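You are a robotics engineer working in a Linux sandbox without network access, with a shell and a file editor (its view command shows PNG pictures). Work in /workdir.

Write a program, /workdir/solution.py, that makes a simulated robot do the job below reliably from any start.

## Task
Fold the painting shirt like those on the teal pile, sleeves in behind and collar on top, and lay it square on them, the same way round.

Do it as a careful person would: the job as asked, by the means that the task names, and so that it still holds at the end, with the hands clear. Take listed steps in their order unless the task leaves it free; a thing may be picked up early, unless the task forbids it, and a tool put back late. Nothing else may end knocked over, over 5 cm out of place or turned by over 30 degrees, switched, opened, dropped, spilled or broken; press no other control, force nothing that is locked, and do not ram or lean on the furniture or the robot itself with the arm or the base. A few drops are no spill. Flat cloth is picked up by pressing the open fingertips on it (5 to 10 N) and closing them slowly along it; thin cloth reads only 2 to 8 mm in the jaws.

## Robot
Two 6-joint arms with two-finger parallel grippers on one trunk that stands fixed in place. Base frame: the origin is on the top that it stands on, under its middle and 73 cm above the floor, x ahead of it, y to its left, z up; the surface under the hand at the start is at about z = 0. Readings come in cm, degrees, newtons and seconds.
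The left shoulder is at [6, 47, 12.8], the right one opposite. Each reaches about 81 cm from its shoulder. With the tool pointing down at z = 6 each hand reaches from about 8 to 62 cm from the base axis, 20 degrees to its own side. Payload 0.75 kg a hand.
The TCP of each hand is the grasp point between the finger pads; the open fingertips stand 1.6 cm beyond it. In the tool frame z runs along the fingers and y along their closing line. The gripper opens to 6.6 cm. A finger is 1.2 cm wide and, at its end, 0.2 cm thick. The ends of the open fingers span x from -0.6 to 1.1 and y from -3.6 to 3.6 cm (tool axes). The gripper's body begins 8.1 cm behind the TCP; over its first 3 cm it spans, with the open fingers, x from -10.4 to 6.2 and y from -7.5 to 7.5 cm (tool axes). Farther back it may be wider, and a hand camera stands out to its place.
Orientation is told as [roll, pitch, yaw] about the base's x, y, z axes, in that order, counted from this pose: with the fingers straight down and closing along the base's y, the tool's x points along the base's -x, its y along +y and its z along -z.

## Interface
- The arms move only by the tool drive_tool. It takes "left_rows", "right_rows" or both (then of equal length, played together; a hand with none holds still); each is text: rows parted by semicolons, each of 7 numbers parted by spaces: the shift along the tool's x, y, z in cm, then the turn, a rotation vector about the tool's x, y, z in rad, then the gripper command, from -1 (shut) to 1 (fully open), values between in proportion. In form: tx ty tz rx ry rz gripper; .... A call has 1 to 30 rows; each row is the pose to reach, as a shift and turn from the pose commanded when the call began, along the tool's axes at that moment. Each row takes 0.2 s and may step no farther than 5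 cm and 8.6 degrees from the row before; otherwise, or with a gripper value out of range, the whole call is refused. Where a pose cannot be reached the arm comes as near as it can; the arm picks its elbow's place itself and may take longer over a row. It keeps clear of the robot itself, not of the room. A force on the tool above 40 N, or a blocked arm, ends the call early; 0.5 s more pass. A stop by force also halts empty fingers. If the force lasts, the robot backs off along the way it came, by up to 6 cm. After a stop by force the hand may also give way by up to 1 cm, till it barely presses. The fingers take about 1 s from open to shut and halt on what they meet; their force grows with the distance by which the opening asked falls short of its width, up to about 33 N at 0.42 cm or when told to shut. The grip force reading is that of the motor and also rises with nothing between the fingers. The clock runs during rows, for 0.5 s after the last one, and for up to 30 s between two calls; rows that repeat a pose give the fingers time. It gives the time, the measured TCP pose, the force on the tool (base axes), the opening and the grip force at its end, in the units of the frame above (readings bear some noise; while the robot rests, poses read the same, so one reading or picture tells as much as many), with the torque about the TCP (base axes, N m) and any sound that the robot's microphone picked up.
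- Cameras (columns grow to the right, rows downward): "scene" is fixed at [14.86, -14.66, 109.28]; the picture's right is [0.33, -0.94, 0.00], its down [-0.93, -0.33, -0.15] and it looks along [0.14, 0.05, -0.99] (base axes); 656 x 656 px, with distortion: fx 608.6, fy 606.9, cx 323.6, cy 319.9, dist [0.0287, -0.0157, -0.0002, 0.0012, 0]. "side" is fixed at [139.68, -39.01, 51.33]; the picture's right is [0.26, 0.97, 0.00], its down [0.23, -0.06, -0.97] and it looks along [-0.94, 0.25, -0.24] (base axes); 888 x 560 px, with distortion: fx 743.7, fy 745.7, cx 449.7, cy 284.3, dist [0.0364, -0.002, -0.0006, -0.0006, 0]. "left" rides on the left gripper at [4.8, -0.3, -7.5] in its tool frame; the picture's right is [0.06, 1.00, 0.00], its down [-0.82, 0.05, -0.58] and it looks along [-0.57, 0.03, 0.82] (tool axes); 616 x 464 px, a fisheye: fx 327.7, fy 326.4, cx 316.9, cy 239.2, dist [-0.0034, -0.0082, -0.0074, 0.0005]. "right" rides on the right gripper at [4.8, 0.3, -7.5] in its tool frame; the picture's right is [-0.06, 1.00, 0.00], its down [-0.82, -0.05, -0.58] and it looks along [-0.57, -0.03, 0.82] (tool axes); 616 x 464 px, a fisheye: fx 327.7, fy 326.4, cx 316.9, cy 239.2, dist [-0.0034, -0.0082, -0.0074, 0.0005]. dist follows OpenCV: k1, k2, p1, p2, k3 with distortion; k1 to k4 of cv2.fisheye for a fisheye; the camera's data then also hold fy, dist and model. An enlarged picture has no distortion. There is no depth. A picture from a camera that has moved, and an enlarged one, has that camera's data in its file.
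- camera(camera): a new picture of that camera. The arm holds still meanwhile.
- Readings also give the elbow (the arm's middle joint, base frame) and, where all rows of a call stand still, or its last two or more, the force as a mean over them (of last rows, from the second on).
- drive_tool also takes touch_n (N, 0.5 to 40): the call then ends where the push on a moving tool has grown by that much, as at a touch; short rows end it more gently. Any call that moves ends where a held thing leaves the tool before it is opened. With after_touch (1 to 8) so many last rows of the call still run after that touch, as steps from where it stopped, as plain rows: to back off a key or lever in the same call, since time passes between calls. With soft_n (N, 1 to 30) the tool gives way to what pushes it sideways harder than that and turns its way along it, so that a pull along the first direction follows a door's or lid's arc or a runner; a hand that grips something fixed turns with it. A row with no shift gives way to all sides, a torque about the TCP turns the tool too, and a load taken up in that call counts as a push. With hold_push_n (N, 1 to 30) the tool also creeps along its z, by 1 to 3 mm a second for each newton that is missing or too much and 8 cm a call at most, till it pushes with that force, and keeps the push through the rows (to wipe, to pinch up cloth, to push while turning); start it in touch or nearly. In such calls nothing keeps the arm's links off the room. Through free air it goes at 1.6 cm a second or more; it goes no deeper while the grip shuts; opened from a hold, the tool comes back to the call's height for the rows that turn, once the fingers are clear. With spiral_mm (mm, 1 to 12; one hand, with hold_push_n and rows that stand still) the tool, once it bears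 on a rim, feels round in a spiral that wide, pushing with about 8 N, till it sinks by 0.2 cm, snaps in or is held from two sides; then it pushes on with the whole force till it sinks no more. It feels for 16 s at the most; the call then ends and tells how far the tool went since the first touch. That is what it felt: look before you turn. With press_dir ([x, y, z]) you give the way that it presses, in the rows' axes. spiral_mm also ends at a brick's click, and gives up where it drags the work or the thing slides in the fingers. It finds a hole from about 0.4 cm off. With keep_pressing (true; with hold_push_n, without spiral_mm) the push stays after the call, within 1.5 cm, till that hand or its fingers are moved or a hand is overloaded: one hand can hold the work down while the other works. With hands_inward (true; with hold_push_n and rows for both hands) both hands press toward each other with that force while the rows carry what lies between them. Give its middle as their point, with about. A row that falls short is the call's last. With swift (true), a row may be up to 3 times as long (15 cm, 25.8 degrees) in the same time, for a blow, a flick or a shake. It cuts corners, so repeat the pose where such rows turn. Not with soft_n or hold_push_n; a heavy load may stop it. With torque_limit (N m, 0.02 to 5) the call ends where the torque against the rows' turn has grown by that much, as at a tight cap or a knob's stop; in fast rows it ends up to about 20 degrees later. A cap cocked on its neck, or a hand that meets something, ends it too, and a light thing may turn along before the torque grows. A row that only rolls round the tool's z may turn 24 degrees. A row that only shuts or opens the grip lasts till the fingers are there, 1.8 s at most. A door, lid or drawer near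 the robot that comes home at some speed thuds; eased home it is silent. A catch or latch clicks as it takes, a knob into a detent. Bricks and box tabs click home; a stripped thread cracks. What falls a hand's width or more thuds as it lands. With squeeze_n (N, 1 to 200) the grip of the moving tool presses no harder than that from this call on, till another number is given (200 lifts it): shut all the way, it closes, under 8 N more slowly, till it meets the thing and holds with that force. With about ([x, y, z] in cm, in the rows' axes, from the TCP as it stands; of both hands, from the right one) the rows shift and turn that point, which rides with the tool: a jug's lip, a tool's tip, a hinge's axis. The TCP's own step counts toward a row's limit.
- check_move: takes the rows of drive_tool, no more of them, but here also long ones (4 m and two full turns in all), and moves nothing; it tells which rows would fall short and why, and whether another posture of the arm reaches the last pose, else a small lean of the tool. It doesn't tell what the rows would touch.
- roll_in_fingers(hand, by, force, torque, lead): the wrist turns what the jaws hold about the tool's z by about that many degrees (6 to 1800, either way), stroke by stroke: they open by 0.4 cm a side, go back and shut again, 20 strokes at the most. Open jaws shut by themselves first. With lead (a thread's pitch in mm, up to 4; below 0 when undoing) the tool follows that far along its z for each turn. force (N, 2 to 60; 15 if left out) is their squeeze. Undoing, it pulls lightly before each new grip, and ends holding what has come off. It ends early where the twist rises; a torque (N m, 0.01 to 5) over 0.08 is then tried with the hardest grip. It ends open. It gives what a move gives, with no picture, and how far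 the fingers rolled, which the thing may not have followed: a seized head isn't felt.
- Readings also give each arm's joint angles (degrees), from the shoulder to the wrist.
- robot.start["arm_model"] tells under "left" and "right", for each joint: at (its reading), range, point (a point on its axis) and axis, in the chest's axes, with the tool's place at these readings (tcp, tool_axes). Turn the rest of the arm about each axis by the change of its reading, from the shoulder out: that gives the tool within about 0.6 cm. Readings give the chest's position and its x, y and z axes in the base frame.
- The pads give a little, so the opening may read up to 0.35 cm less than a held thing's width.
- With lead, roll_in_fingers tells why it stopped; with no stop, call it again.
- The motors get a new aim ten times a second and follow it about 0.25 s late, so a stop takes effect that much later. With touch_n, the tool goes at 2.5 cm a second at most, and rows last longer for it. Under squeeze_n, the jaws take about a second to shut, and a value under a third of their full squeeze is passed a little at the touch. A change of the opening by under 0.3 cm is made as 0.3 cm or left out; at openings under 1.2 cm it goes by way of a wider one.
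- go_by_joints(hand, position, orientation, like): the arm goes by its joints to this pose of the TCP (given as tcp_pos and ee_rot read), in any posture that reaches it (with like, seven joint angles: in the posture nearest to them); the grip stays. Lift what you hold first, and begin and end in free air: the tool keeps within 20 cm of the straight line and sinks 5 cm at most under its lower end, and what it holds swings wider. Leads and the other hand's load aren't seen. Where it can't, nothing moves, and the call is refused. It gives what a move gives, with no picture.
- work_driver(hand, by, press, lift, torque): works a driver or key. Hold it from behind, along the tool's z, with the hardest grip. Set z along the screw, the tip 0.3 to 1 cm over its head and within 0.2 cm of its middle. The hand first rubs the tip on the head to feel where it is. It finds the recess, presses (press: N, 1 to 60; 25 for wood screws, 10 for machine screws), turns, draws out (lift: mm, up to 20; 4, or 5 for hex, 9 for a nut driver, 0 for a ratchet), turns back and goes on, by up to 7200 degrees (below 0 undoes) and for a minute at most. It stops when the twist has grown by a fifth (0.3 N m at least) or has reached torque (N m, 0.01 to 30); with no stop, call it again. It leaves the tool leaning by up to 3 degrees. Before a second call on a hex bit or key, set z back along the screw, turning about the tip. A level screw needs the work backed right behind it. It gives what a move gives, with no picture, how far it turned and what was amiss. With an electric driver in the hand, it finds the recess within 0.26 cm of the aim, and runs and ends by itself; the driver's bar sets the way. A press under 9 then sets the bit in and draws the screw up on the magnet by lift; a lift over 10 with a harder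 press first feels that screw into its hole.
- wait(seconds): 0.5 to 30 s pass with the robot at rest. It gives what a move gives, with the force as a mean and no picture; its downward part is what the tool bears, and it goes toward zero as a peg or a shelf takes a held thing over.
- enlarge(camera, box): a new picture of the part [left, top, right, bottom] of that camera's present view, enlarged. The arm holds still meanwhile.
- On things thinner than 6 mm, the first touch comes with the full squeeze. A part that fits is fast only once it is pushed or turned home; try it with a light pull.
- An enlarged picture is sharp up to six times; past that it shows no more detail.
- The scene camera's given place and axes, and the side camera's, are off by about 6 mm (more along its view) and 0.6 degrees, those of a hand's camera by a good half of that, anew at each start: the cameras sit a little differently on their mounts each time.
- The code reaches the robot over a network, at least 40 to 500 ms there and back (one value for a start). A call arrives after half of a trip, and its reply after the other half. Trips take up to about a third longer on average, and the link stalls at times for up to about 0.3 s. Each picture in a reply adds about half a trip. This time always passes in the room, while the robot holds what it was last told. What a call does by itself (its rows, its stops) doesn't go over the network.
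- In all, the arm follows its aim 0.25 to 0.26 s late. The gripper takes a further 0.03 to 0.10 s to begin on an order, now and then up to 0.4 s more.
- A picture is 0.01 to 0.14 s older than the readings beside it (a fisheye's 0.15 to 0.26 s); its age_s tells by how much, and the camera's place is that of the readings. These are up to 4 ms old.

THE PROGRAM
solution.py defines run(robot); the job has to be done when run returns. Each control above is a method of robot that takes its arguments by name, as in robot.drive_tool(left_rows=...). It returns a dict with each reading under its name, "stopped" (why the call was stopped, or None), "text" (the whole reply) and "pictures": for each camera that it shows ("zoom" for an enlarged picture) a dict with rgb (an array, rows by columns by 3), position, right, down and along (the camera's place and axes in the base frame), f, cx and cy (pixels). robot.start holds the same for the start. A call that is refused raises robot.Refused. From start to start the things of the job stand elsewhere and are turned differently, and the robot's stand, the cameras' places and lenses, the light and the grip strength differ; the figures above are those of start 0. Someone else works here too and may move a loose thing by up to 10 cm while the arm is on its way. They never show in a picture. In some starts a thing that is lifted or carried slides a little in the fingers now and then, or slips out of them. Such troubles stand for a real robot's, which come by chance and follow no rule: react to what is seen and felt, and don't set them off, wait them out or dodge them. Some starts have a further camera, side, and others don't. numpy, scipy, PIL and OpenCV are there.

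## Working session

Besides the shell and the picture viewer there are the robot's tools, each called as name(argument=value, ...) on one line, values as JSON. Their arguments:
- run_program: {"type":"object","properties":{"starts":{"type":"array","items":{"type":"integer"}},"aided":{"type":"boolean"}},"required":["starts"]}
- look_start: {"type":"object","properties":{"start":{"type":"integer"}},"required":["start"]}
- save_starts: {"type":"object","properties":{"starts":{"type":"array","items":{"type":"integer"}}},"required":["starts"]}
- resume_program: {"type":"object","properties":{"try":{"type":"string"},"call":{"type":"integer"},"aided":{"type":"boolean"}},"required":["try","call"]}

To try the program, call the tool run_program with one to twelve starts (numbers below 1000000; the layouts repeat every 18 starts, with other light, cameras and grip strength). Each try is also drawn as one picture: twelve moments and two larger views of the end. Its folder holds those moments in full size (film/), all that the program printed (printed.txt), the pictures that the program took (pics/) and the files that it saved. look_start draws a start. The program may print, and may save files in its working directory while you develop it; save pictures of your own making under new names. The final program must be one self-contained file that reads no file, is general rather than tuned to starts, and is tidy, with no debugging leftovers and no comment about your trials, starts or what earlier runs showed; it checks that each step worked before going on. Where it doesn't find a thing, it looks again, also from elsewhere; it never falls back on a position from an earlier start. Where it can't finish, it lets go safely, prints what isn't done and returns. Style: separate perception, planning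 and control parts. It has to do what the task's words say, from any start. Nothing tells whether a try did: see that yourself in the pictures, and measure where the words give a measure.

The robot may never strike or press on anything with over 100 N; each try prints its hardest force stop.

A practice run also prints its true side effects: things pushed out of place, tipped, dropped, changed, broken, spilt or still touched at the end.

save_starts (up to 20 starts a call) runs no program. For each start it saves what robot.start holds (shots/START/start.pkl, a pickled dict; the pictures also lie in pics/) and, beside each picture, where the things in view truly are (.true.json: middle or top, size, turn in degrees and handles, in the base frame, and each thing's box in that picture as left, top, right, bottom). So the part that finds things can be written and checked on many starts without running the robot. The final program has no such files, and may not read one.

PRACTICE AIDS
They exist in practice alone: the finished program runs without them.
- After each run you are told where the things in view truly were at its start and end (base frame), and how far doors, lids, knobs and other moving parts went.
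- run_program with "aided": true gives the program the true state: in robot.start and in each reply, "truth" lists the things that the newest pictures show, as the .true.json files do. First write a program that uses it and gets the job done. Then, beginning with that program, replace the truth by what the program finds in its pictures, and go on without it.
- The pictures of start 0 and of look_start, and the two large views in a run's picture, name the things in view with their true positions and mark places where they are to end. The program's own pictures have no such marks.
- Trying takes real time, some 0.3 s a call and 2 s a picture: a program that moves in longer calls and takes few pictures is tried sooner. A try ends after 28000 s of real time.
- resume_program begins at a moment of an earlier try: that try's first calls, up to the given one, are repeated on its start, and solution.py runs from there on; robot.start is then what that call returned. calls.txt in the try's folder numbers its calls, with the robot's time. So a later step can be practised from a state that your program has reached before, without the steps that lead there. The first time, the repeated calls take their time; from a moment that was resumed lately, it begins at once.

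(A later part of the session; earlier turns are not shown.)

```bash
cd /workdir && cat dev/s4_plan.py
```

```text
# ---------------------------------------------------------------------------
# Planning: sliding the pile
# ---------------------------------------------------------------------------

PUSH_LEANS = (20.0, 28.0, 12.0)
PUSH_HEIGHT = 1.1
PUSH_CLEARANCE = 0.5
PUSH_RUN_UP = 3.0
FRICTION_RADIUS = 8.6
DOCK_FARTHEST = np.array([41.5, 4.5])
AXLE = 6.0
ROBOT_FEET = ((np.zeros(2), 4.5), *((SHOULDER[hand][:2], 11.5) for hand in HANDS))


@dataclass(frozen=True)
class Push:
    """An arc along which two fingertips can slide the pile without losing it; way is counted from its heading."""
    start: Place
    way: float
    length: float
    turn: float

    @classmethod
    def between(cls, start, end):
        chord, turn = end.origin - start.origin, wrapped(end.heading - start.heading)
        return cls(start, bearing(chord) - start.heading - turn / 2,
                   max(np.linalg.norm(chord) / np.sinc(turn / 360.0), 1e-3), turn)

    def place(self, share=1.0):
        turn = share * self.turn
        chord = share * self.length * np.sinc(turn / 360.0) * direction(self.start.heading + self.way + turn / 2)
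        return Place(self.start.origin + chord, self.start.heading + turn)

    def first_part(self):
        """As much of the push as can be made without a look."""
        share = 1.0 if self.length < 32.0 else 1.0 - 20.0 / self.length
        return Push(self.start, self.way, share * self.length, share * self.turn)

    @property
    def slant(self):
        return wrapped(self.way, 90.0)

    @property
    def face(self):
        """Half the depth and half the width of the pile as seen by the fingers."""
        return PILE_HALF if round((self.way - self.slant) / 90.0) % 2 == 0 else PILE_HALF[::-1]

    @property
    def contact(self):
        """Where the line of the needed force meets the pushed side, to the left of its middle."""
        lever = -np.radians(self.turn) / self.length * FRICTION_RADIUS ** 2
        return lever / np.cos(np.radians(self.slant)) - self.face[0] * np.tan(np.radians(self.slant))

    @property
    def cost(self):
        return 15.0 + self.length + 0.06 * self.slant ** 2 + 0.15 * self.contact ** 2

    def fingers(self, share, back=0.0):
        """The point between the fingertips, and the way they push."""
        place, limit = self.place(share), self.face[1] - 5.2
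        facing = Place(place.origin, place.heading + self.way - self.slant)
        return facing.point(-self.face[0] - 0.8 - back, np.clip(self.contact, -limit, limit)), facing.heading

    def stages(self):
        return [(0.0, PUSH_RUN_UP)] + [(share, 0.0) for share in np.linspace(0, 1, 7)] + [(1.0, PUSH_RUN_UP)]

    def steady(self):
        return abs(self.slant) < 21.0 and abs(self.contact) < self.face[1] - 4.0

    def pusher(self):
        """The hand and the lean with which the whole push is within reach, or None."""
        stages = [self.fingers(share, back) for share, back in self.stages()[::2]]
        for lean in PUSH_LEANS:
            for hand in HANDS:
                if all(within_reach(hand, at_height(tip, PUSH_HEIGHT), pointing(lean * direction(way)[None]))[0]
                       and (lean < 25.0 or motor_leads(hand, tip, way)) for tip, way in stages):
                    return hand, lean
        return None

    def path(self):
        hand, lean = self.pusher()
        stages = [self.fingers(share, back) for share, back in self.stages()]
        tip, middle = stages[4]
        yaw = middle if all(motor_leads(hand, *stage) for stage in stages[::2]) else middle + 180.0
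        natural = bearing(outward(hand, tip))
        yaw = natural + wrapped(yaw - natural)
        return hand, [hand_pose(hand, at_height(tip, PUSH_HEIGHT), yaw + way - middle, lean * direction(way))
                      for tip, way in stages]

    def clear(self, bounds, cloth):
        for share, back in self.stages():
            place, (tip, _) = self.place(share), self.fingers(share, back)
            if np.any(place.origin > np.maximum(bounds, self.start.origin + 0.01)):
                return False
            if any(outside(place, PILE_HALF, foot) < min(radius + 1.0, outside(self.start, PILE_HALF, foot) - 0.3)
                   for foot, radius in ROBOT_FEET):
                return False
            if len(cloth) and (np.linalg.norm(cloth - tip, axis=1).min() < 5.0
                               or (share > 0.3 and outside(place, PILE_HALF, cloth).min() < 1.0)):
                return False
        return self.pusher() is not None


def motor_leads(hand, tip, way):
    """Whether the wrist rolls far enough to turn the gripper's motor that way, where a lean lifts it."""
    return abs(wrapped(way - bearing(outward(hand, tip)))) < WRIST_ROLL - 5.0


def plan_pushes(start, goals, bounds, cloth=(), most=3):
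    """The cheapest few pushes that take the pile to one of the goals (place, cost), or None.

    bounds limits the x and y of its middle, so that it stays on the table; cloth holds points to keep off.
    """
    fringe = [(0.0, [])]
    for count in range(most):
        options = []
        for cost, pushes in fringe:
            for goal, extra in goals:
                last = Push.between(pushes[-1].place() if pushes else start, goal)
                if last.steady():
                    options.append((cost + last.cost + extra, pushes + [last]))
        for _, pushes in sorted(options, key=lambda option: option[0]):
            if all(push.clear(bounds, cloth) for push in pushes[::-1]):
                return pushes
        lengths = np.arange(3.0, 28.0, 2.0 + 2.0 * count)
        fringe = [(cost + push.cost, pushes + [push])
                  for cost, pushes in fringe if not pushes or pushes[-1].clear(bounds, cloth)
                  for way in (0.0, 90.0, 180.0, 270.0) for bend in np.linspace(-4.8, 4.8, 9 - 4 * min(count, 1))
                  for length in lengths
                  for push in [Push(pushes[-1].place() if pushes else start, way, length, bend * length)]
                  if push.steady() and count + 1 < most]
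    return None


def docked(pile, packet, spare=0.0):
    """Whether the pile lies ahead of the packet so that this one can be pinched and drawn straight onto it."""
    gap = -PILE_HALF[0] - pile.local(packet.place.points(packet.half * [[1.0, 0.7], [1.0, -0.7]]))[:, 0].max()
    aside = pile.local(packet.place.point(-AXLE))[1]
    return (4.6 + spare < gap < 13.0 - spare and abs(aside) < 4.0 - spare and np.all(pile.origin < DOCK_FARTHEST + 1.0 - spare)
            and abs(wrapped(pile.heading - packet.place.heading)) < 16.0 - 3.0 * spare)


def dock_goals(packet):
    axle, heading = packet.place.point(-AXLE), packet.place.heading
    goals = [(Place(axle + (AXLE + packet.half[0] + gap + PILE_HALF[0]) * direction(heading + swing), heading + swing + skew),
              0.6 * abs(swing + skew) + abs(skew) + 1.5 * abs(gap - 6.5))
             for gap in (6.0, 7.0, 8.5) for swing in np.arange(-12.0, 13.0, 4.0) for skew in (-3.0, 0.0, 3.0)]
    return [(place, cost + 3.0 * np.sum(np.maximum(place.origin - DOCK_FARTHEST + 2.5, 0.0)))
            for place, cost in goals if docked(place, packet, 1.0)]


def goals_near(place, shift=1.2, turn=5.0):
    return [(Place(place.origin + [x * shift, y * shift], place.heading + k * turn), 4.0 * (abs(x) + abs(y) + abs(k)))
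            for x in (-1, 0, 1) for y in (-1, 0, 1) for k in (-1, 0, 1)]


# ---------------------------------------------------------------------------
# Planning: pinches and the ways that the cloth is taken along
# ---------------------------------------------------------------------------

OTHER = {"left": "right", "right": "left"}
HEM_GRIP = 40.0
HEM_LINE = 9.4
HEM_STROKE = 1.5
HALF_FOLD_LINE = 24.4
COLLAR_SLANT = 36.0
COLLAR_INSIDE = (3.2, 2.0)
COLLAR_ARC = 0.4
COLLAR_WIDEN = 0.3
TOWED = Place(np.array([11.5, -17.5]), 31.0)
TOW_LAG = 12.0

# The hands' x, z, forward lean and slack: the hem swings out and is drawn back over the table, face down.
LIFT = ((36.0, 20.0, 0.0, 0.0), (40.0, 38.0, 10.0, 0.0), (44.0, 46.0, 25.0, 0.0))
SWING = ((52.0, 41.0, 50.0, 0.0), (56.0, 39.0, 85.0, 0.0), (56.0, 35.0, 80.0, 0.0), (46.0, 31.0, 80.0, 0.0),
         (36.0, 20.0, 65.0, 0.0))
LANDING = ((28.0, 11.0, 35.0, 0.0), (24.0, 7.5, 20.0, 1.5), (20.5, 3.5, 10.0, 3.5), (18.5, 1.3, 5.0, 4.0),
           (13.3, 1.0, 0.0, 0.0))

# How far the grips are past the pile's middle, and their height.
CLIMB = ((-14.0, 6.5), (-9.0, 7.8), (0.0, 7.8), (5.0, 6.8))


@dataclass
class Pinch:
    """A pinch of an edge: one fingertip stays on the cloth at spot, and the other sweeps the edge toward it."""
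    pose: Pose
    spot: np.ndarray
    out: np.ndarray
    opening: float

    def tilted(self, angle):
        """The same pinch with the sweeping fingertip lower."""
        return Pinch(tool_pose(self.pose.tip, self.pose.yaw, self.pose.lean - angle * self.out),
                     self.spot, self.out, self.opening)


def edge_pinch(hand, edge, out, inside, opening, lean=(0.0, 0.0), near=None, z=0.0):
    out = unit(out)
    spot = np.asarray(edge, float) - inside * out
    middle = spot + out * opening / 2
    shut = hand_pose(hand, at_height(spot, z), jaw_yaw(hand, middle, out, near), lean, level=True)
    return Pinch(hand_pose(hand, at_height(middle, z), shut.yaw, shut.lean, level=True), spot, out, opening)


def lean_apart(hand, distance):
    """The lean that keeps two grippers clear of each other whose fingertips are so far apart."""
    return np.array([0.0, -SIDE[hand]]) * np.clip(2.6 * (26.5 - distance), 0.0, 32.0)


def shoulder_pinches(neckline, reaches):
    """A pinch for each hand on the shoulders, so far along them, and where on the open shirt's edge that is."""
    edges = sorted(((*neckline.shoulder(side, along), along) for side, along in reaches.items()),
                   key=lambda edge: -edge[0][1])
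    apart = np.linalg.norm(edges[0][0] - edges[1][0]) - 2.0
    pinches, holds = {}, {}
    for hand, (point, out, along) in zip(HANDS, edges):
        pinches[hand] = edge_pinch(hand, point, out, 2.7, 4.6, lean_apart(hand, apart), near=-75.0 * SIDE[hand])
        holds[hand] = resampled(HALF_SHIRT, [along])[0] - [4.6, 0.5]
    return pinches, holds


def lay_paths(holds, middle, stages):
    """The stages as poses of the hands that hold the shoulders; a little slack lets the sleeves land outward."""
    apart = holds["left"][1] + holds["right"][1]
    return {hand: [hand_pose(hand, [x + ahead * (z < 15.0), middle + SIDE[hand] * (out - slack), z], -90.0 * SIDE[hand],
                             lean_apart(hand, apart - 2 * slack) * np.cos(np.radians(lean)) + [lean, 0.0])
                   for x, z, lean, slack in stages]
            for hand, (ahead, out) in holds.items()}


def lengthwise(place):
    return abs(place.heading) < 25.0 and place.origin[0] < 15.0 and abs(place.origin[1]) < 14.0


def brush_paths(place):
    """Both hands stroke from the middle of the back outward, which turns out sleeves that lie on it."""
    return {hand: [hand_pose(hand, at_height(place.point(11.0, SIDE[hand] * out), 0.6), place.heading - 90.0 * SIDE[hand],
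                             [0.0, -30.0 * SIDE[hand]] @ place.axes) for out in np.arange(5.5, 22.0, 1.0)]
            for hand in HANDS}


def working_place(own, aside):
    """Where the shirt should lie to have its own side folded: shifted toward the hand that has to reach across."""
    return Place(np.array([5.8, -SIDE[own] * aside]), 0.0)


def folding_place(own):
    """Where the shirt is pulled by the side that is held; the second side's pull leaves the collar in the middle."""
    return working_place(own, 3.0) if own == "left" else Place(np.array([5.8, 0.0]), 4.0)


def slide_paths(spread, goal, folded):
    """Two fingertips pressed on the leading side, near its ends, take the shirt to the goal."""
    place = spread.place
    far = "left" if goal.point(25.0)[1] > place.point(25.0)[1] else "right"
    side = SIDE[far]
    out = -0.5 if side in folded else min(spread.side(side, 36.0), HEM[1]) - 2.2
    spots = {far: (36.0, side * out), OTHER[far]: (7.5, side * 7.2)}
    length = max(np.linalg.norm(goal.points(spot) - place.points(spot)) for spot in spots.values())
    stages = [Place(place.origin + share * (goal.origin - place.origin),
                    place.heading + share * (goal.heading - place.heading))
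              for share in np.linspace(0.0, 1.0, 2 + int(length / 1.5))]
    paths = {}
    for hand, spot in spots.items():
        ends = [hand_pose(hand, at_height(end.points(spot), 0.3), bearing(outward(hand, goal.points(spot))))
                for end in (place, goal)]
        lean = max((end.lean for end in ends), key=np.linalg.norm)
        paths[hand] = [hand_pose(hand, at_height(stage.points(spot), 0.3), ends[1].yaw, lean) for stage in stages]
    return paths


def first_feasible(plan, choices):
    """The plan for the first of the choices that the arms can carry out."""
    for choice in choices[:-1]:
        try:
            return plan(*choice)
        except Setback:
            continue
    return plan(*choices[-1])


def side_pinches(spread, own):
    """The own hand takes the cuff; the other reaches across for the side, near the hem."""
    side, place = SIDE[own], spread.place
    grip = min(HEM_GRIP, spread.hem(12.0 * side) - 2.4)

    def across(ahead, slant):
        edge = place.point(ahead, side * spread.side(side, ahead))
        return edge_pinch(OTHER[own], edge, direction(place.heading + side * slant), 2.4, 4.6, z=0.2)

    return {own: edge_pinch(own, place.points(spread.cuff(side)), [-0.1, side] @ place.axes, 2.2, 4.6),
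            OTHER[own]: first_feasible(across, [(grip - short, slant) for short in (0.0, 3.0)
                                                for slant in (118.0, 130.0, 140.0)])}


def pull_paths(place, goal, grips):
    """Lifts what is held a little and pulls the shirt by it from place to goal."""
    return {hand: [hand_pose(hand, at_height(where.points(place.local(grip.tip[:2])), 2.0), grip.yaw, grip.lean)
                   for where in (place, goal)] for hand, grip in grips.items()}


def side_fold_paths(place, own, grips):
    """Arcs that turn the side that is held over its fold line."""
    side, paths = SIDE[own], {}
    for hand, grip in grips.items():
        ahead, out = place.local(grip.tip[:2])
        line, rest, trail = (FOLD_LINE, 1.6, 22.0) if hand == own else (HEM_LINE, 2.0, 0.0)
        radius = side * out - line
        height = radius + 1.0 if hand != own else 0.9 * radius
        paths[hand] = [hand_pose(hand, at_height(place.point(ahead, side * (line + radius * np.cos(np.pi * share))),
                                                 height * np.sin(np.pi * share) + rest * share),
                                 grip.yaw, grip.lean + [0.0, -side * trail * share] @ place.axes)
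                       for share in (0.2, 0.33, 0.5, 0.67, 0.8, 0.92, 1.0)]
    return paths


def collar_pinches(strip):
    """Pinches of the strip's two corners at the collar end, each through the body and the side that lies on it."""
    pinches = {}
    for hand in HANDS:
        side = SIDE[hand]
        aside = side * (strip.side(side, 6.0) - COLLAR_INSIDE[1])
        spot = strip.place.point(strip.top(aside) + COLLAR_INSIDE[0], aside)
        yaw = strip.place.heading - side * (90.0 + COLLAR_SLANT)
        pinches[hand] = edge_pinch(hand, spot, direction(yaw - 90.0 * side), 0.0, 5.2, 26.0 * direction(yaw), near=yaw)
    return pinches


def half_fold_paths(strip, grips):
    """Arcs that take the collar past the hem; the jaws end as the mirror image of how they began."""
    paths = {}
    for hand, grip in grips.items():
        (ahead, out), side = strip.place.local(grip.tip[:2]), SIDE[hand]
        span, paths[hand] = 2.0 * (HALF_FOLD_LINE - ahead), []
        for share in (0.06, 0.2, 0.35, 0.5, 0.65, 0.8, 0.92, 1.0):
            tip = strip.place.point(ahead + span * share, out + side * COLLAR_WIDEN * share)
            height = 2.3 * share + COLLAR_ARC * span * max(np.sin(np.pi * share), 0.0) ** 0.8
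            yaw = grip.yaw + 2.0 * COLLAR_SLANT * side * share
            paths[hand].append(hand_pose(hand, at_height(tip, height), yaw, 30.0 * direction(yaw)))
    return paths


def tow_pinch(packet):
    place = packet.place
    return edge_pinch("right", place.point(packet.half[0]), direction(place.heading), 2.6, 5.0,
                      near=place.heading % 360.0 - 250.0).tilted(5.0)


def tow_path(packet, grip):
    """Takes the packet by its fold, like a cart by its shaft, round to the place behind the dock."""
    place, heading = packet.place, packet.place.heading % 360.0
    start = place.point(-AXLE)
    corner = place.point(-AXLE + np.clip(start[0] - 31.0, 0.0, 16.0))
    course = bearing(TOWED.origin - corner) % 360.0
    shaft = place.local(grip.tip[:2]) + [AXLE, 0.0]
    stops = [(start, heading)]
    for axle, first, last in ((corner, heading, course), (TOWED.origin, course, TOWED.heading + TOW_LAG + 360.0)):
        stops += [(axle, way) for way in np.linspace(first, last, 2 + int(abs(last - first) / 10))]
    return [hand_pose("right", at_height(Place(axle, way).points(shaft), 1.8), grip.yaw + way - heading)
            for axle, way in stops]


def corner_pinches(packet, z=0.0):
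    place = packet.place
    return {hand: edge_pinch(hand, place.point(packet.half[0], SIDE[hand] * (packet.half[1] - 2.6)),
                             direction(place.heading), 2.6, 5.0, [0.0, -20.0 * SIDE[hand]] @ place.axes,
                             near=place.heading - 90.0, z=z).tilted(7.0)
            for hand in HANDS}


def climb_paths(packet, grips, pile):
    """Up over the pile's collar end and along it, till the packet's middle is over the pile's."""
    paths = {}
    for hand, grip in grips.items():
        ahead, aside = packet.place.local(grip.tip[:2])
        yaw = grip.yaw + wrapped(pile.heading - packet.place.heading)
        paths[hand] = [hand_pose(hand, at_height(grip.tip, 2.5), grip.yaw, grip.lean)] + [
            hand_pose(hand, at_height(pile.point(past, aside), z), yaw, [0.0, -20.0 * SIDE[hand]] @ pile.axes)
            for past, z in CLIMB + ((ahead, PILE_TOP + 1.3),)]
    return paths


def viewing_pose(hand, target):
    """A pose from which the hand's camera looks down on the target past the fingers, widest along x if it can."""
    choices = [(np.hypot(x, y) + 0.3 * turn - 1.6 * distance, -SIDE[hand] * (90.0 - turn), (x, y), distance)
               for x in range(-36, 37, 9) for y in range(-36, 37, 9) for turn in (0, 30, 60, 90)
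               for distance in (54.0, 46.0, 38.0)]
    for _, yaw, lean, distance in sorted(choices):
        axes = tool_pose([0, 0, 0], yaw, lean).axes
        sight = axes @ [-np.sin(np.radians(8.0)), 0.0, np.cos(np.radians(8.0))]
        tip = at_height(target, 0.0) - distance * sight + axes @ [-4.8, 0.0, 7.5 + FINGERTIP]
        if tip[0] > 14.0 and abs(tip[1]) < 58.0 and within_reach(hand, tip + [-1.0, 0.0, 0.5], axes[None, :, 2])[0]:
            return tool_pose(tip, yaw, lean)
    return None
```

```bash
cd /workdir && cat dev/s5_job.py; cat dev/dbg.py
```

```text
# ---------------------------------------------------------------------------
# Control: looking
# ---------------------------------------------------------------------------

class Eyes:
    """Takes top views with the scene camera, and with the hands' cameras where that one doesn't see."""

    SHOWN_TIPS = ({"left": (42.0, 16.0, 14.0), "right": (23.0, -5.0, 14.0)},
                  {"left": (23.0, 8.0, 14.0), "right": (44.0, -6.0, 14.0)})
    SEARCH = ((30.0, -20.0), (32.0, 45.0), (30.0, 15.0), (12.0, -15.0), (12.0, 18.0))

    def __init__(self, robot, arms):
        self.robot, self.arms = robot, arms
        self.error = np.zeros(6)

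    def picture(self, camera):
        return self.robot.camera(camera=camera)["pictures"][camera]

    def calibrate(self):
        """Shows the scene camera the fingertips, to learn how it sits."""
        tips, pixels = [], []
        self.arms.set_jaws(HANDS, 0.0)
        for places in self.SHOWN_TIPS:
            for hand, tip in places.items():
                way = outward(hand, tip)
                self.arms.go(hand, hand_pose(hand, tip, bearing(way), 70.0 * way))
            camera = self.picture("scene")
            for pose in map(self.arms.pose, HANDS):
                tip = pose.tip + 0.25 * pose.axes[:, 0]
                pixel = find_fingertip(camera, tip, pose.axes[:, 2])
                if pixel is not None:
                    tips.append(tip)
                    pixels.append(pixel)
            self.arms.park()
        if tips:
            self.error = mounting_error(camera, np.array(tips), np.array(pixels))
        self.arms.set_jaws(HANDS, FULL_OPENING)

    def glance(self, z):
        return TopView.of(adjusted(self.picture("scene"), self.error), z)

    def from_above(self, z):
        self.arms.park()
        return self.glance(z)

    def from_hand(self, view, target, z):
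        """The view with its gaps around the target filled in by the nearer hand's camera."""
        hand = "left" if target[1] > 8.0 else "right"
        pose = viewing_pose(hand, target)
        if pose is None:
            return view
        self.arms.go(hand, pose)
        self.arms.set_jaws([hand], FULL_OPENING)
        camera = self.picture(hand)
        self.arms.park()
        return view.filled_in(TopView.of(matched(camera, view, z), z))

    def shirt(self, pile, z=0.5):
        """A view that shows the whole shirt, and its mask."""
        view, search = self.from_above(z), iter(self.SEARCH)
        for _ in range(2):
            while view.shirt(pile) is None:
                target = next(search, None)
                if target is None:
                    raise Setback("the shirt is nowhere to be seen")
                view = self.from_hand(view, target, z)
            gap = view.cut_off(view.shirt(pile))
            if len(gap) < 12:
                break
            view = self.from_hand(view, gap.mean(axis=0), z)
        return view, view.shirt(pile)

    def aim_at(self, poses, mask, z=0.3):
        """Brings the hands close over the poses, and lets their own cameras tell where the cloth's edge is."""
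        self.arms.hover(poses, self.arms.LOOK_HEIGHT)
        for hand, pose in poses.items():
            self.arms.register(hand, edge_shift(self.picture(hand), mask, pose.tip[:2], z))

    def stack(self, near=None, z=PILE_TOP):
        """The place of the topmost folded shirt, or None."""
        view = self.from_above(z)
        for target in ([] if near is None else [near.origin]) + [self.SEARCH[1], self.SEARCH[2], None]:
            place = find_stack(view, near)
            if target is None or (place is not None and whole_flower(view, place)):
                return place
            view = self.from_hand(view, target if place is None else place.origin, z)


# ---------------------------------------------------------------------------
# The job
# ---------------------------------------------------------------------------

def worst(faults):
    name = max(faults, key=faults.get)
    return name, faults[name]


def check(faults, what):
    name, share = worst(faults)
    if share > 1.0:
        raise Setback(f"{what}: {name}")


class Job:
    ATTEMPTS = 4
    SPREADING_MOVES = 12

    def __init__(self, robot):
        self.arms = Arms(robot)
        self.eyes = Eyes(robot, self.arms)
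        self.pile = None
        self.pile_home = None

    def run(self):
        self.arms.park()
        self.eyes.calibrate()
        self.pile = self.eyes.stack()
        if self.pile is None:
            raise Setback("the pile is nowhere to be seen")
        for _ in range(self.ATTEMPTS):
            try:
                self.fold()
                break
            except Setback as setback:
                print(f"Folding anew: {setback}")
                self.let_go()
        self.retried(self.turn_packet)
        self.dock_pile()
        self.retried(self.lay_on_pile)
        self.return_pile()

    def fold(self):
        place = self.spread_out()
        place = self.retried(self.fold_side, place, "left", ())
        place = self.retried(self.fold_side, place, "right", (1,))
        self.retried(self.fold_in_half, place)
        packet, _ = self.packet()
        check({**packet.faults, "length": abs(packet.half[0] - packet.flower[0] - PILE_HALF[0] + PILE_FLOWER) / 2.0},
              "the packet isn't neat")

    def retried(self, step, *arguments):
        """Does the step, anew if its pinch takes no cloth."""
        for _ in range(3):
            try:
                return step(*arguments)
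            except Missed:
                self.let_go()
        raise Setback("the jaws take no cloth")

    def let_go(self):
        """Sets down whatever is held and lifts the open hands."""
        for step in (self.set_down, self.lift_off):
            try:
                step()
            except Setback as setback:
                print(f"While letting go: {setback}")

    def set_down(self):
        """Lowers cloth that hangs from the hands, drawing it out on the table."""
        held = [hand for hand in HANDS if self.arms.holds(hand) and self.arms.pose(hand).tip[2] > 14.0]
        if len(held) == 1:
            self.lift_off([OTHER[held[0]]])
            self.arms.park([OTHER[held[0]]])
        if held:
            start = 14.0 if len(held) == 2 else -8.0
            self.arms.follow({hand: [hand_pose(hand, point, -90.0 * SIDE[hand]) for point in (
                (38.0, SIDE[hand] * start, min(self.arms.pose(hand).tip[2], 36.0)), (24.0, SIDE[hand] * 15.0, 2.0))]
                for hand in held})

    def lift_off(self, hands=HANDS):
        self.arms.set_jaws(hands, 4.0, 2)
        low = [hand for hand in hands if self.arms.aim[hand].tip[2] < 13.0]
        if low:
            self.arms.move({hand: self.arms.aim[hand].shifted([0, 0, 9.0]) for hand in low}, step=2.5)

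    def pinch(self, pinches, mask, z=0.3, least=0.15):
        self.eyes.aim_at({hand: pinch.pose for hand, pinch in pinches.items()}, mask, z)
        return self.arms.pinch(pinches, least)

    def look(self, z=0.5):
        """A view and the shirt's mask in it; the pile is sought anew if it isn't where it was."""
        view, mask = self.eyes.shirt(self.pile, z)
        if pile_moved(view, self.pile):
            self.pile = self.eyes.stack(self.pile) or self.pile
            view, mask = self.eyes.shirt(self.pile, z)
        return view, mask

    def spread_out(self):
        """Gets the shirt to lie open and face down, with its collar toward the robot; returns its place."""
        laid, tried = False, set()
        for _ in range(self.SPREADING_MOVES):
            view, mask = self.look()
            neckline = find_neckline(mask)
            spread = find_spread(view, mask, neckline, laid)
            reaches = {side: clean_shoulder(view, neckline, side) for side in (1, -1)}
            if spread is not None:
                if lengthwise(spread.place) and worst(open_faults(view, spread))[1] < 1.0:
                    return spread.place
                if neckline.misfit > 0.28:
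                    neckline = Neckline(spread.place, 0.0, neckline.edge)
                reaches = {side: neckline.reach(side) for side in (1, -1)}
            try:
                if spread is not None and lengthwise(spread.place) and self.free_sleeves(spread, reaches, tried):
                    continue
                laid, tried = False, set()
                if neckline.misfit < 0.3:
                    self.lay_out(mask, neckline, reaches)
                    laid = True
                else:
                    self.draw_apart(mask, *outer_tips(mask)[0])
            except Setback as setback:
                print(f"Spreading anew: {setback}")
                self.let_go()
        raise Setback("the shirt doesn't lie open")

    def free_sleeves(self, spread, reaches, tried):
        """Tries the next remedy for sleeves that lie on or under the body; returns whether there was one to try."""
        short = sorted((side for side in (1, -1) if reaches[side] < 14.5), key=reaches.get)
        remedies = [side for side in short if side not in tried]
        if short and "brush" not in tried and (len(short) == 2 or not remedies):
            tried.add("brush")
            self.brush(spread)
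        elif remedies:
            tried.add(remedies[0])
            self.slide_shirt(spread, Place(np.array([7.0, -9.0 * remedies[0]]), 0.0), ())
        else:
            return False
        return True

    def brush(self, spread):
        self.arms.slide(brush_paths(spread.place), jaws=5.0)

    def draw_apart(self, mask, tip, out):
        """Drags the heap to the right by a tip, which brings out the shoulders."""
        hand = "right" if np.linalg.norm(tip - SHOULDER["right"][:2]) < 60.0 else "left"
        grip = self.pinch({hand: edge_pinch(hand, tip, out, 3.0, 5.0)}, mask)[hand]
        end = min(-19.0, tip[1] - 20.0)
        yaw = grip.yaw + np.clip(wrapped(-90.0 - bearing(out)), -60.0, 60.0) if hand == "right" else -80.0
        self.arms.follow({hand: [hand_pose(hand, at_height(grip.tip, 6.0), grip.yaw, grip.lean)]
                          + [hand_pose(hand, point, yaw) for point in
                             ((28.0, tip[1] - 12.0, 7.0), (28.0, end + 2.0, 5.0), (28.0, end, 1.5))]})
        self.arms.release({hand: [0.0, -1.0]}, opening=4.0, rise=10.0)

    def lay_out(self, mask, neckline, reaches):
        """Lifts the shirt by its shoulders and lays it down again."""
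        pinches, holds = shoulder_pinches(neckline, reaches)
        grips = self.pinch(pinches, mask, least=0.205)
        corners = self.pile.points(PILE_HALF * [[-1, -1], [0, -1]])
        middle = np.clip(corners[:, 1].min() - 29.0, -3.0, 0.0)
        self.arms.follow({hand: [hand_pose(hand, at_height(grips[hand].tip, 8.0), grips[hand].yaw, grips[hand].lean)]
                          + path for hand, path in lay_paths(holds, middle, LIFT).items()})
        self.arms.check_grips(HANDS)
        self.arms.follow(lay_paths(holds, middle, SWING + LANDING), step=3.0)
        self.arms.release({hand: [-3.0, 2.4 * SIDE[hand]] for hand in HANDS}, opening=2.6)

    def locate(self, heading, folded):
        spread = fit_shirt(*self.look(), (heading - 12.0, heading + 12.0), folded)
        for side in folded:
            check(side_fold_faults(spread, side), "the first side isn't folded well")
        return spread

    def slide_shirt(self, spread, goal, folded):
        self.arms.slide(slide_paths(spread, goal, folded))

    def held_place(self, goal, folded):
        """Where the shirt has got to in a pull; it trails the hands by the slack that its sleeve had."""
        view = self.eyes.glance(0.5)
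        mask = view.cloth & polygon_mask(goal.points([(-5.0, -30.0), (-5.0, 30.0), (50.0, 22.0), (50.0, -22.0)]))
        place = fit_shirt(view, mask & (outside(self.pile, PILE_HALF, GRID) > 2.2), (goal.heading,), folded).place
        return place if np.all(np.less(place.differs(goal), (7.0, 12.0))) else goal

    def fold_side(self, place, own, folded):
        """Folds the own hand's side in, given which sides are folded already; returns the shirt's new place."""
        spread, start, goal = self.locate(place.heading, folded), working_place(own, 9.0), folding_place(own)
        for _ in range(2):
            if max(np.linalg.norm(spread.place.point(ahead) - start.point(ahead)) for ahead in (0.0, HEM_GRIP)) > 3.0:
                self.slide_shirt(spread, start, folded)
                spread = self.locate(start.heading, folded)
        grips = self.pinch(side_pinches(spread, own), spread.mask, 0.5)
        paths = pull_paths(spread.place, goal, grips)
        self.arms.follow(paths, step=2.0)
        if not all(map(self.arms.holds, HANDS)):
            raise Missed("the side has slipped out of the jaws")
        place = self.held_place(goal, folded)
        self.arms.arrive(side_fold_paths(place, own, {hand: path[-1] for hand, path in paths.items()}), step=2.5)
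        self.arms.check_grips(HANDS)
        self.arms.release({own: [0.0, -2.0 * SIDE[own]] @ place.axes,
                           OTHER[own]: [0.0, -HEM_STROKE * SIDE[own]] @ place.axes})
        return place

    def fold_in_half(self, place):
        strip = fit_strip(Spread(place, self.look()[1]))
        check(strip_faults(strip), "the sides aren't folded well")
        grips = self.pinch(collar_pinches(strip), strip.mask, least=0.28)
        self.arms.arrive(half_fold_paths(strip, grips), step=2.5)
        self.arms.check_grips(HANDS)
        self.arms.release({hand: 3.0 * direction(strip.place.heading + 0.7 * COLLAR_SLANT * SIDE[hand]) for hand in HANDS})

    def packet(self):
        view, mask = self.look(1.5)
        packet = fit_packet(view, mask)
        if packet is None:
            raise Setback("the flower isn't on top")
        return packet, mask

    def turn_packet(self):
        packet, mask = self.packet()
        grip = self.pinch({"right": tow_pinch(packet)}, mask, 1.5, 0.25)["right"]
        self.arms.arrive({"right": tow_path(packet, grip)}, step=2.5)
        self.arms.check_grips(["right"])
        self.arms.release_edge(["right"], direction(TOWED.heading + TOW_LAG))

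    def push(self, push):
        """Pushes the lowest shirt of the pile, with the fingertips just clear of the table."""
        hand, path = push.path()
        table = self.arms.feel_table(hand, path[0])
        if table is not None:
            path = [pose.shifted([0, 0, table + PUSH_CLEARANCE - PUSH_HEIGHT]) for pose in path]
        self.arms.hover({hand: path[0]}, 0.0)
        self.arms.follow({hand: path[1:]}, step=1.2)
        self.arms.move({hand: path[-1].shifted([0, 0, 11.0])})

    def slide_pile(self, goals, arrived, find, cloth=()):
        """Pushes the pile till it has arrived; find tells where it is, given where it should be."""
        bounds = np.maximum([DOCK_FARTHEST[0], 42.0], self.pile_home.origin + 1.5)
        for _ in range(9):
            if arrived(self.pile):
                return
            pushes = plan_pushes(self.pile, goals, bounds, cloth)
            if pushes is None:
                raise Setback("there is no way to slide the pile")
            push = pushes[0].first_part()
            try:
                self.push(push)
                self.pile = find(push.place()) or push.place()
            except Setback as setback:
                print(f"Pushing anew: {setback}")
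                self.let_go()
                self.pile = find(push.place(0.5)) or self.pile
        raise Setback("the pile doesn't go where it is pushed")

    def dock_pile(self):
        packet, mask = self.packet()
        self.pile = self.pile_home = self.eyes.stack(self.pile) or self.pile
        self.slide_pile(dock_goals(packet), lambda pile: docked(pile, packet), self.eyes.stack, outline(mask)[::4])

    def lay_on_pile(self):
        packet, mask = self.packet()
        grips = self.pinch(corner_pinches(packet), mask, 1.5, 0.25)
        self.arms.arrive(climb_paths(packet, grips, self.pile), step=2.0)
        self.arms.check_grips(HANDS)
        self.arms.release_edge(HANDS, direction(self.pile.heading))

    def whole_stack(self, near):
        return fit_box(self.eyes.shirt(None, PILE_TOP)[1], near.heading).place

    def return_pile(self):
        self.pile = self.whole_stack(self.pile)
        self.slide_pile(goals_near(self.pile_home),
                        lambda place: np.all(np.less(place.differs(self.pile_home), (3.0, 15.0))), self.whole_stack)


def run(robot):
    Job(robot).run()
# ---- dev only
import time, json, traceback, pickle
_LIMIT=2700; _T0 = time.time(); _S={'n':0,'im':None,'cams':[],'truth':{}}
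def LOG(*a):
    with open('log.txt','a') as f: print(*a,file=f)
def F(v,n=1): return str(np.round(np.asarray(v,float),n).tolist()).replace(' ','')
def FD(d): return ' '.join('%s %.2f'%kv for kv in d.items())
def PL(p): return 'None' if p is None else F([*p.origin,p.heading])
def after(owner,name,fn,before=None):
    g=globals(); f=g[name] if owner is None else getattr(owner,name)
    def w(*a,**k):
        if before: before(*a,**k)
        r=f(*a,**k); fn(r,*a,**k); return r
    if owner is None: g[name]=w
    else: setattr(owner,name,w)
def _drive(t,self,steps,**o):
    LOG('    drive #%d t%.1f n%d'%(_S['n'],self.reading['time'],len(next(iter(steps.values())))),o.get('hold_push_n',''),*['%s tip%s err%s F%s o%.2f'%(h[0],F(self.pose(h).tip),F(self.pose(h).position-s[-1][0].position),F(self.reading[h+'_contact_force'],0),self.opening(h)) for h,s in steps.items()],self.reading['stopped'] or '',*[l for l in self.reading['text'].splitlines() if 'out of reach' in l])
after(Arms,'drive',_drive)
after(Arms,'go',lambda r,s,h,p: s.reading['stopped'] and LOG('  GO stopped',h,F(p.tip),s.reading['stopped']))
def _ortho(cam,z):
    px=project(cam,lifted(GRID,z)); im=cv2.remap(np.ascontiguousarray(cam['rgb'][...,::-1]),px[...,0].astype('f4'),px[...,1].astype('f4'),cv2.INTER_LINEAR); im[~in_picture(cam,px)]=0; return im
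_of=TopView.of.__func__
def _of2(cls,cam,z):
    im=_ortho(cam,z)
    if cam.get('model')=='fisheye': g=_S['im'].sum(2)==0; _S['im'][g]=im[g]
    else: _S['im']=im; _S['name']='v%03d_%s.png'%(_S['n'],_S.get('step','')); _S['marks']=[]
    _save(); return _of(cls,cam,z)
TopView.of=classmethod(_of2)
def _save():
    im=cv2.resize(_S['im'],None,fx=2,fy=2)
    for P,c in _S['marks']:
        q=((np.atleast_2d(P)-CORNER)/CELL*2+0.5)[:,::-1].round().astype(np.int32)
        cv2.polylines(im,[q],False,c,1) if len(q)>1 else cv2.circle(im,tuple(int(v) for v in q[0]),2,c,-1)
    cv2.imwrite(_S['name'],im[::-1,::-1])
def MARK(P,c=(0,0,255)):
    if _S['im'] is not None: _S['marks'].append((np.asarray(P,float),c)); _save()
def RECT(p,h,c=(0,0,255)): MARK(p.points(h*np.array([[1,1],[1,-1],[-1,-1],[-1,1],[1,1]])),c)
def TP(): return [F([*t['centre'][:2],t['yaw']-90]) for k,t in sorted(_S['truth'].items()) if 'folded' in k]
def TS():
    t=_S['truth'].get('teal painting shirt'); return '' if not t else 'true mid%s corners%s neck%s top%s open%s'%(F(t['centre']),F(t['own_corners']),F(t['neck']),t['top_z'],t['lies_open'])
after(None,'mounting_error',lambda r,c,t,p: LOG('calib',len(t),F(r,2),'raw',F(p-project(c,t)),'res',F(p-project(adjusted(c,r),t))))
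after(None,'matched',lambda r,c,v,z: LOG('  wrist shift',F(r['position']-c['position']),'turn %.1f'%np.degrees(np.arccos(min(1,np.dot(unit(r['along']),unit(c['along'])))))))
after(Eyes,'stack',lambda r,*a,**k: (LOG('stack',PL(r),'true',TP()),r and RECT(r,PILE_HALF)))
after(Eyes,'shirt',lambda r,*a,**k: LOG('look #%d area %.0f'%(_S['n'],area(r[1])),TS()))
after(None,'find_neckline',lambda r,*a,**k: LOG('neck',PL(r.place),'%.2f'%r.misfit))
def _shift(r,cam,mask,around,z):
    LOG('  shift',F(r,2)); st=np.arange(7,-7,-0.07); near=np.stack(np.meshgrid(st,st,indexing='ij'),-1); px=project(cam,lifted(around+near,z))
    im=cv2.remap(np.ascontiguousarray(cam['rgb'][...,::-1]),px[...,0].astype('f4'),px[...,1].astype('f4'),cv2.INTER_LINEAR); im[~in_picture(cam,px)]//=2
    for d,c in ((0*r,(255,0,0)),(r,(0,0,255))):
        m=(sample(mask,around+near-d)>0.5).astype('u1'); im[cv2.dilate(m,np.ones((2,2),'u1'))>m]=c
    cv2.imwrite('w%03d_%s.png'%(_S['n'],_S.get('step','')),im)
after(None,'edge_shift',_shift)
after(None,'open_faults',lambda r,v,s: LOG('OPEN',FD(r)))
after(None,'fit_shirt',lambda r,v,m,h,f=(): (LOG('FIT',PL(r.place),'cuffs',F([r.cuff(1),r.cuff(-1)])),MARK(r.place.points(WHOLE_SHIRT),(0,200,255))))
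def _edges(s): return ' '.join(F([s.side(d,a) for a in (5,10,16,22,28,34,40)]) for d in (1,-1))
after(None,'side_fold_faults',lambda r,s,d: LOG('SIDE',FD(r),_edges(s)))
after(None,'strip_faults',lambda r,s: (LOG('STRIP',PL(s.place),FD(r),_edges(s)),MARK(s.place.points([(0,0),(42.9,0)]))))
after(None,'fit_packet',lambda p,v,m: p and (LOG('PACKET',PL(p.place),F(2*p.half),'flower',F(p.flower),FD(p.faults)),RECT(p.place,p.half,(255,0,255))))
after(Arms,'feel_table',lambda r,s,h,p: LOG('  table',h,r and round(r,2),F(s.pose(h).tip),F(p.lean,0)))
after(None,'pile_moved',lambda r,v,p: r and LOG('PILE MOVED?'))
after(None,'find_spread',lambda r,*a: r and LOG('SPREAD',PL(r.place)))
after(None,'shoulder_pinches',lambda r,n,re: LOG('REACHES',re[1],re[-1]))
after(Job,'held_place',lambda r,s,g,f: LOG('HELD',PL(r),'goal',PL(g),TS()))
_print=print
def print(*a): LOG('PRINT',*a); _print(*a)
after(None,'plan_pushes',lambda r,*a,**k: LOG('pushes',r and ' | '.join('%s w%d s%d l%.0f t%.0f c%.1f ->%s'%(p.pusher()[0][0]+str(int(p.pusher()[1])),wrapped(p.way-p.slant),p.slant,p.length,p.turn,p.contact,PL(p.place())) for p in r)))
after(Arms,'take_hold',lambda g,s,h,p,**k: LOG('  pinched','%s%s want%s lean%s o%.2f'%(h[0],F(g.tip),F(p.spot),F(p.pose.lean,0),s.opening(h))))
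after(None,'fit_box',lambda r,m,g: (LOG('box',PL(r.place),F(2*r.half),'out %.1f'%r.sticking_out,TP()),RECT(r.place,r.half)))
after(Arms,'pinch',lambda *a,**k: None,lambda s,p,*a,**k: [MARK([q.spot,q.spot+q.out*q.opening],(255,0,0)) for q in p.values()])
def _step(n):
    def b(s,*a,**k): _S['step']=n; LOG('==',n,'#%d t%.0f real %.0f'%(_S['n'],s.arms.reading['time'],time.time()-_T0))
    after(Job,n,lambda *a,**k: None,b)
for _n in STEPS if 'STEPS' in globals() else ('spread_out','brush','draw_apart','lay_out','fold_side','slide_shirt','let_go','fold_in_half','turn_packet','dock_pile','lay_on_pile','return_pile'):
    if hasattr(Job,_n): _step(_n)
def REL():
    t=_S['truth'].get('teal painting shirt'); p=_S['truth'].get('folded teal shirtTrue')
    if not t or not p: return ''
    P=Place(np.array(p['centre'][:2]),p['yaw']-90); L=lambda q: F(P.local(np.array(q)[...,:2]))
    return 'REL mid%s hem%s cuffs%s neck%s top%s'%(L(t['centre']),L(t['own_corners'][:2]),L(t['own_corners'][2:]),L(t['neck']),t['top_z'])
def _above(s,name):
    s.arms.park(); h='left' if s.pile.origin[1]>8 else 'right'; s.arms.go(h,viewing_pose(h,s.pile.origin)); s.arms.set_jaws([h],6.6); c=s.eyes.picture(h); s.arms.park(); 'side' in s.eyes.robot.start['pictures'] and s.eyes.picture('side')
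    _S['im']=_ortho(c,6.0); _S['name']='v%03d_%s.png'%(_S['n'],name); _S['marks']=[]; _save(); LOG(name,REL())
after(Job,'return_pile',lambda r,s: _above(s,'final'),lambda s: _above(s,'laid'))
class Spy:
    def __init__(s,r): s._r=r; s.start=r.start; s.Refused=r.Refused
    def __getattr__(s,k):
        f=getattr(s._r,k)
        def g(**kw):
            if time.time()-_T0>_LIMIT: raise KeyboardInterrupt
            r=f(**kw); _S['n']+=1
            for t in r.get('truth') or []: _S['truth'][t['name']+(str(t['centre'][2]>2) if 'folded' in t['name'] else '')]=t
            return r
        return g
_run=run
def run(robot):
    robot=Spy(robot)
    try: experiment(robot) if 'experiment' in globals() else _run(robot)
    except BaseException as e:
        LOG(traceback.format_exc()); print('EXC',repr(e)[:200])
    LOG('END #%d real %.0f'%(_S['n'],time.time()-_T0))
```

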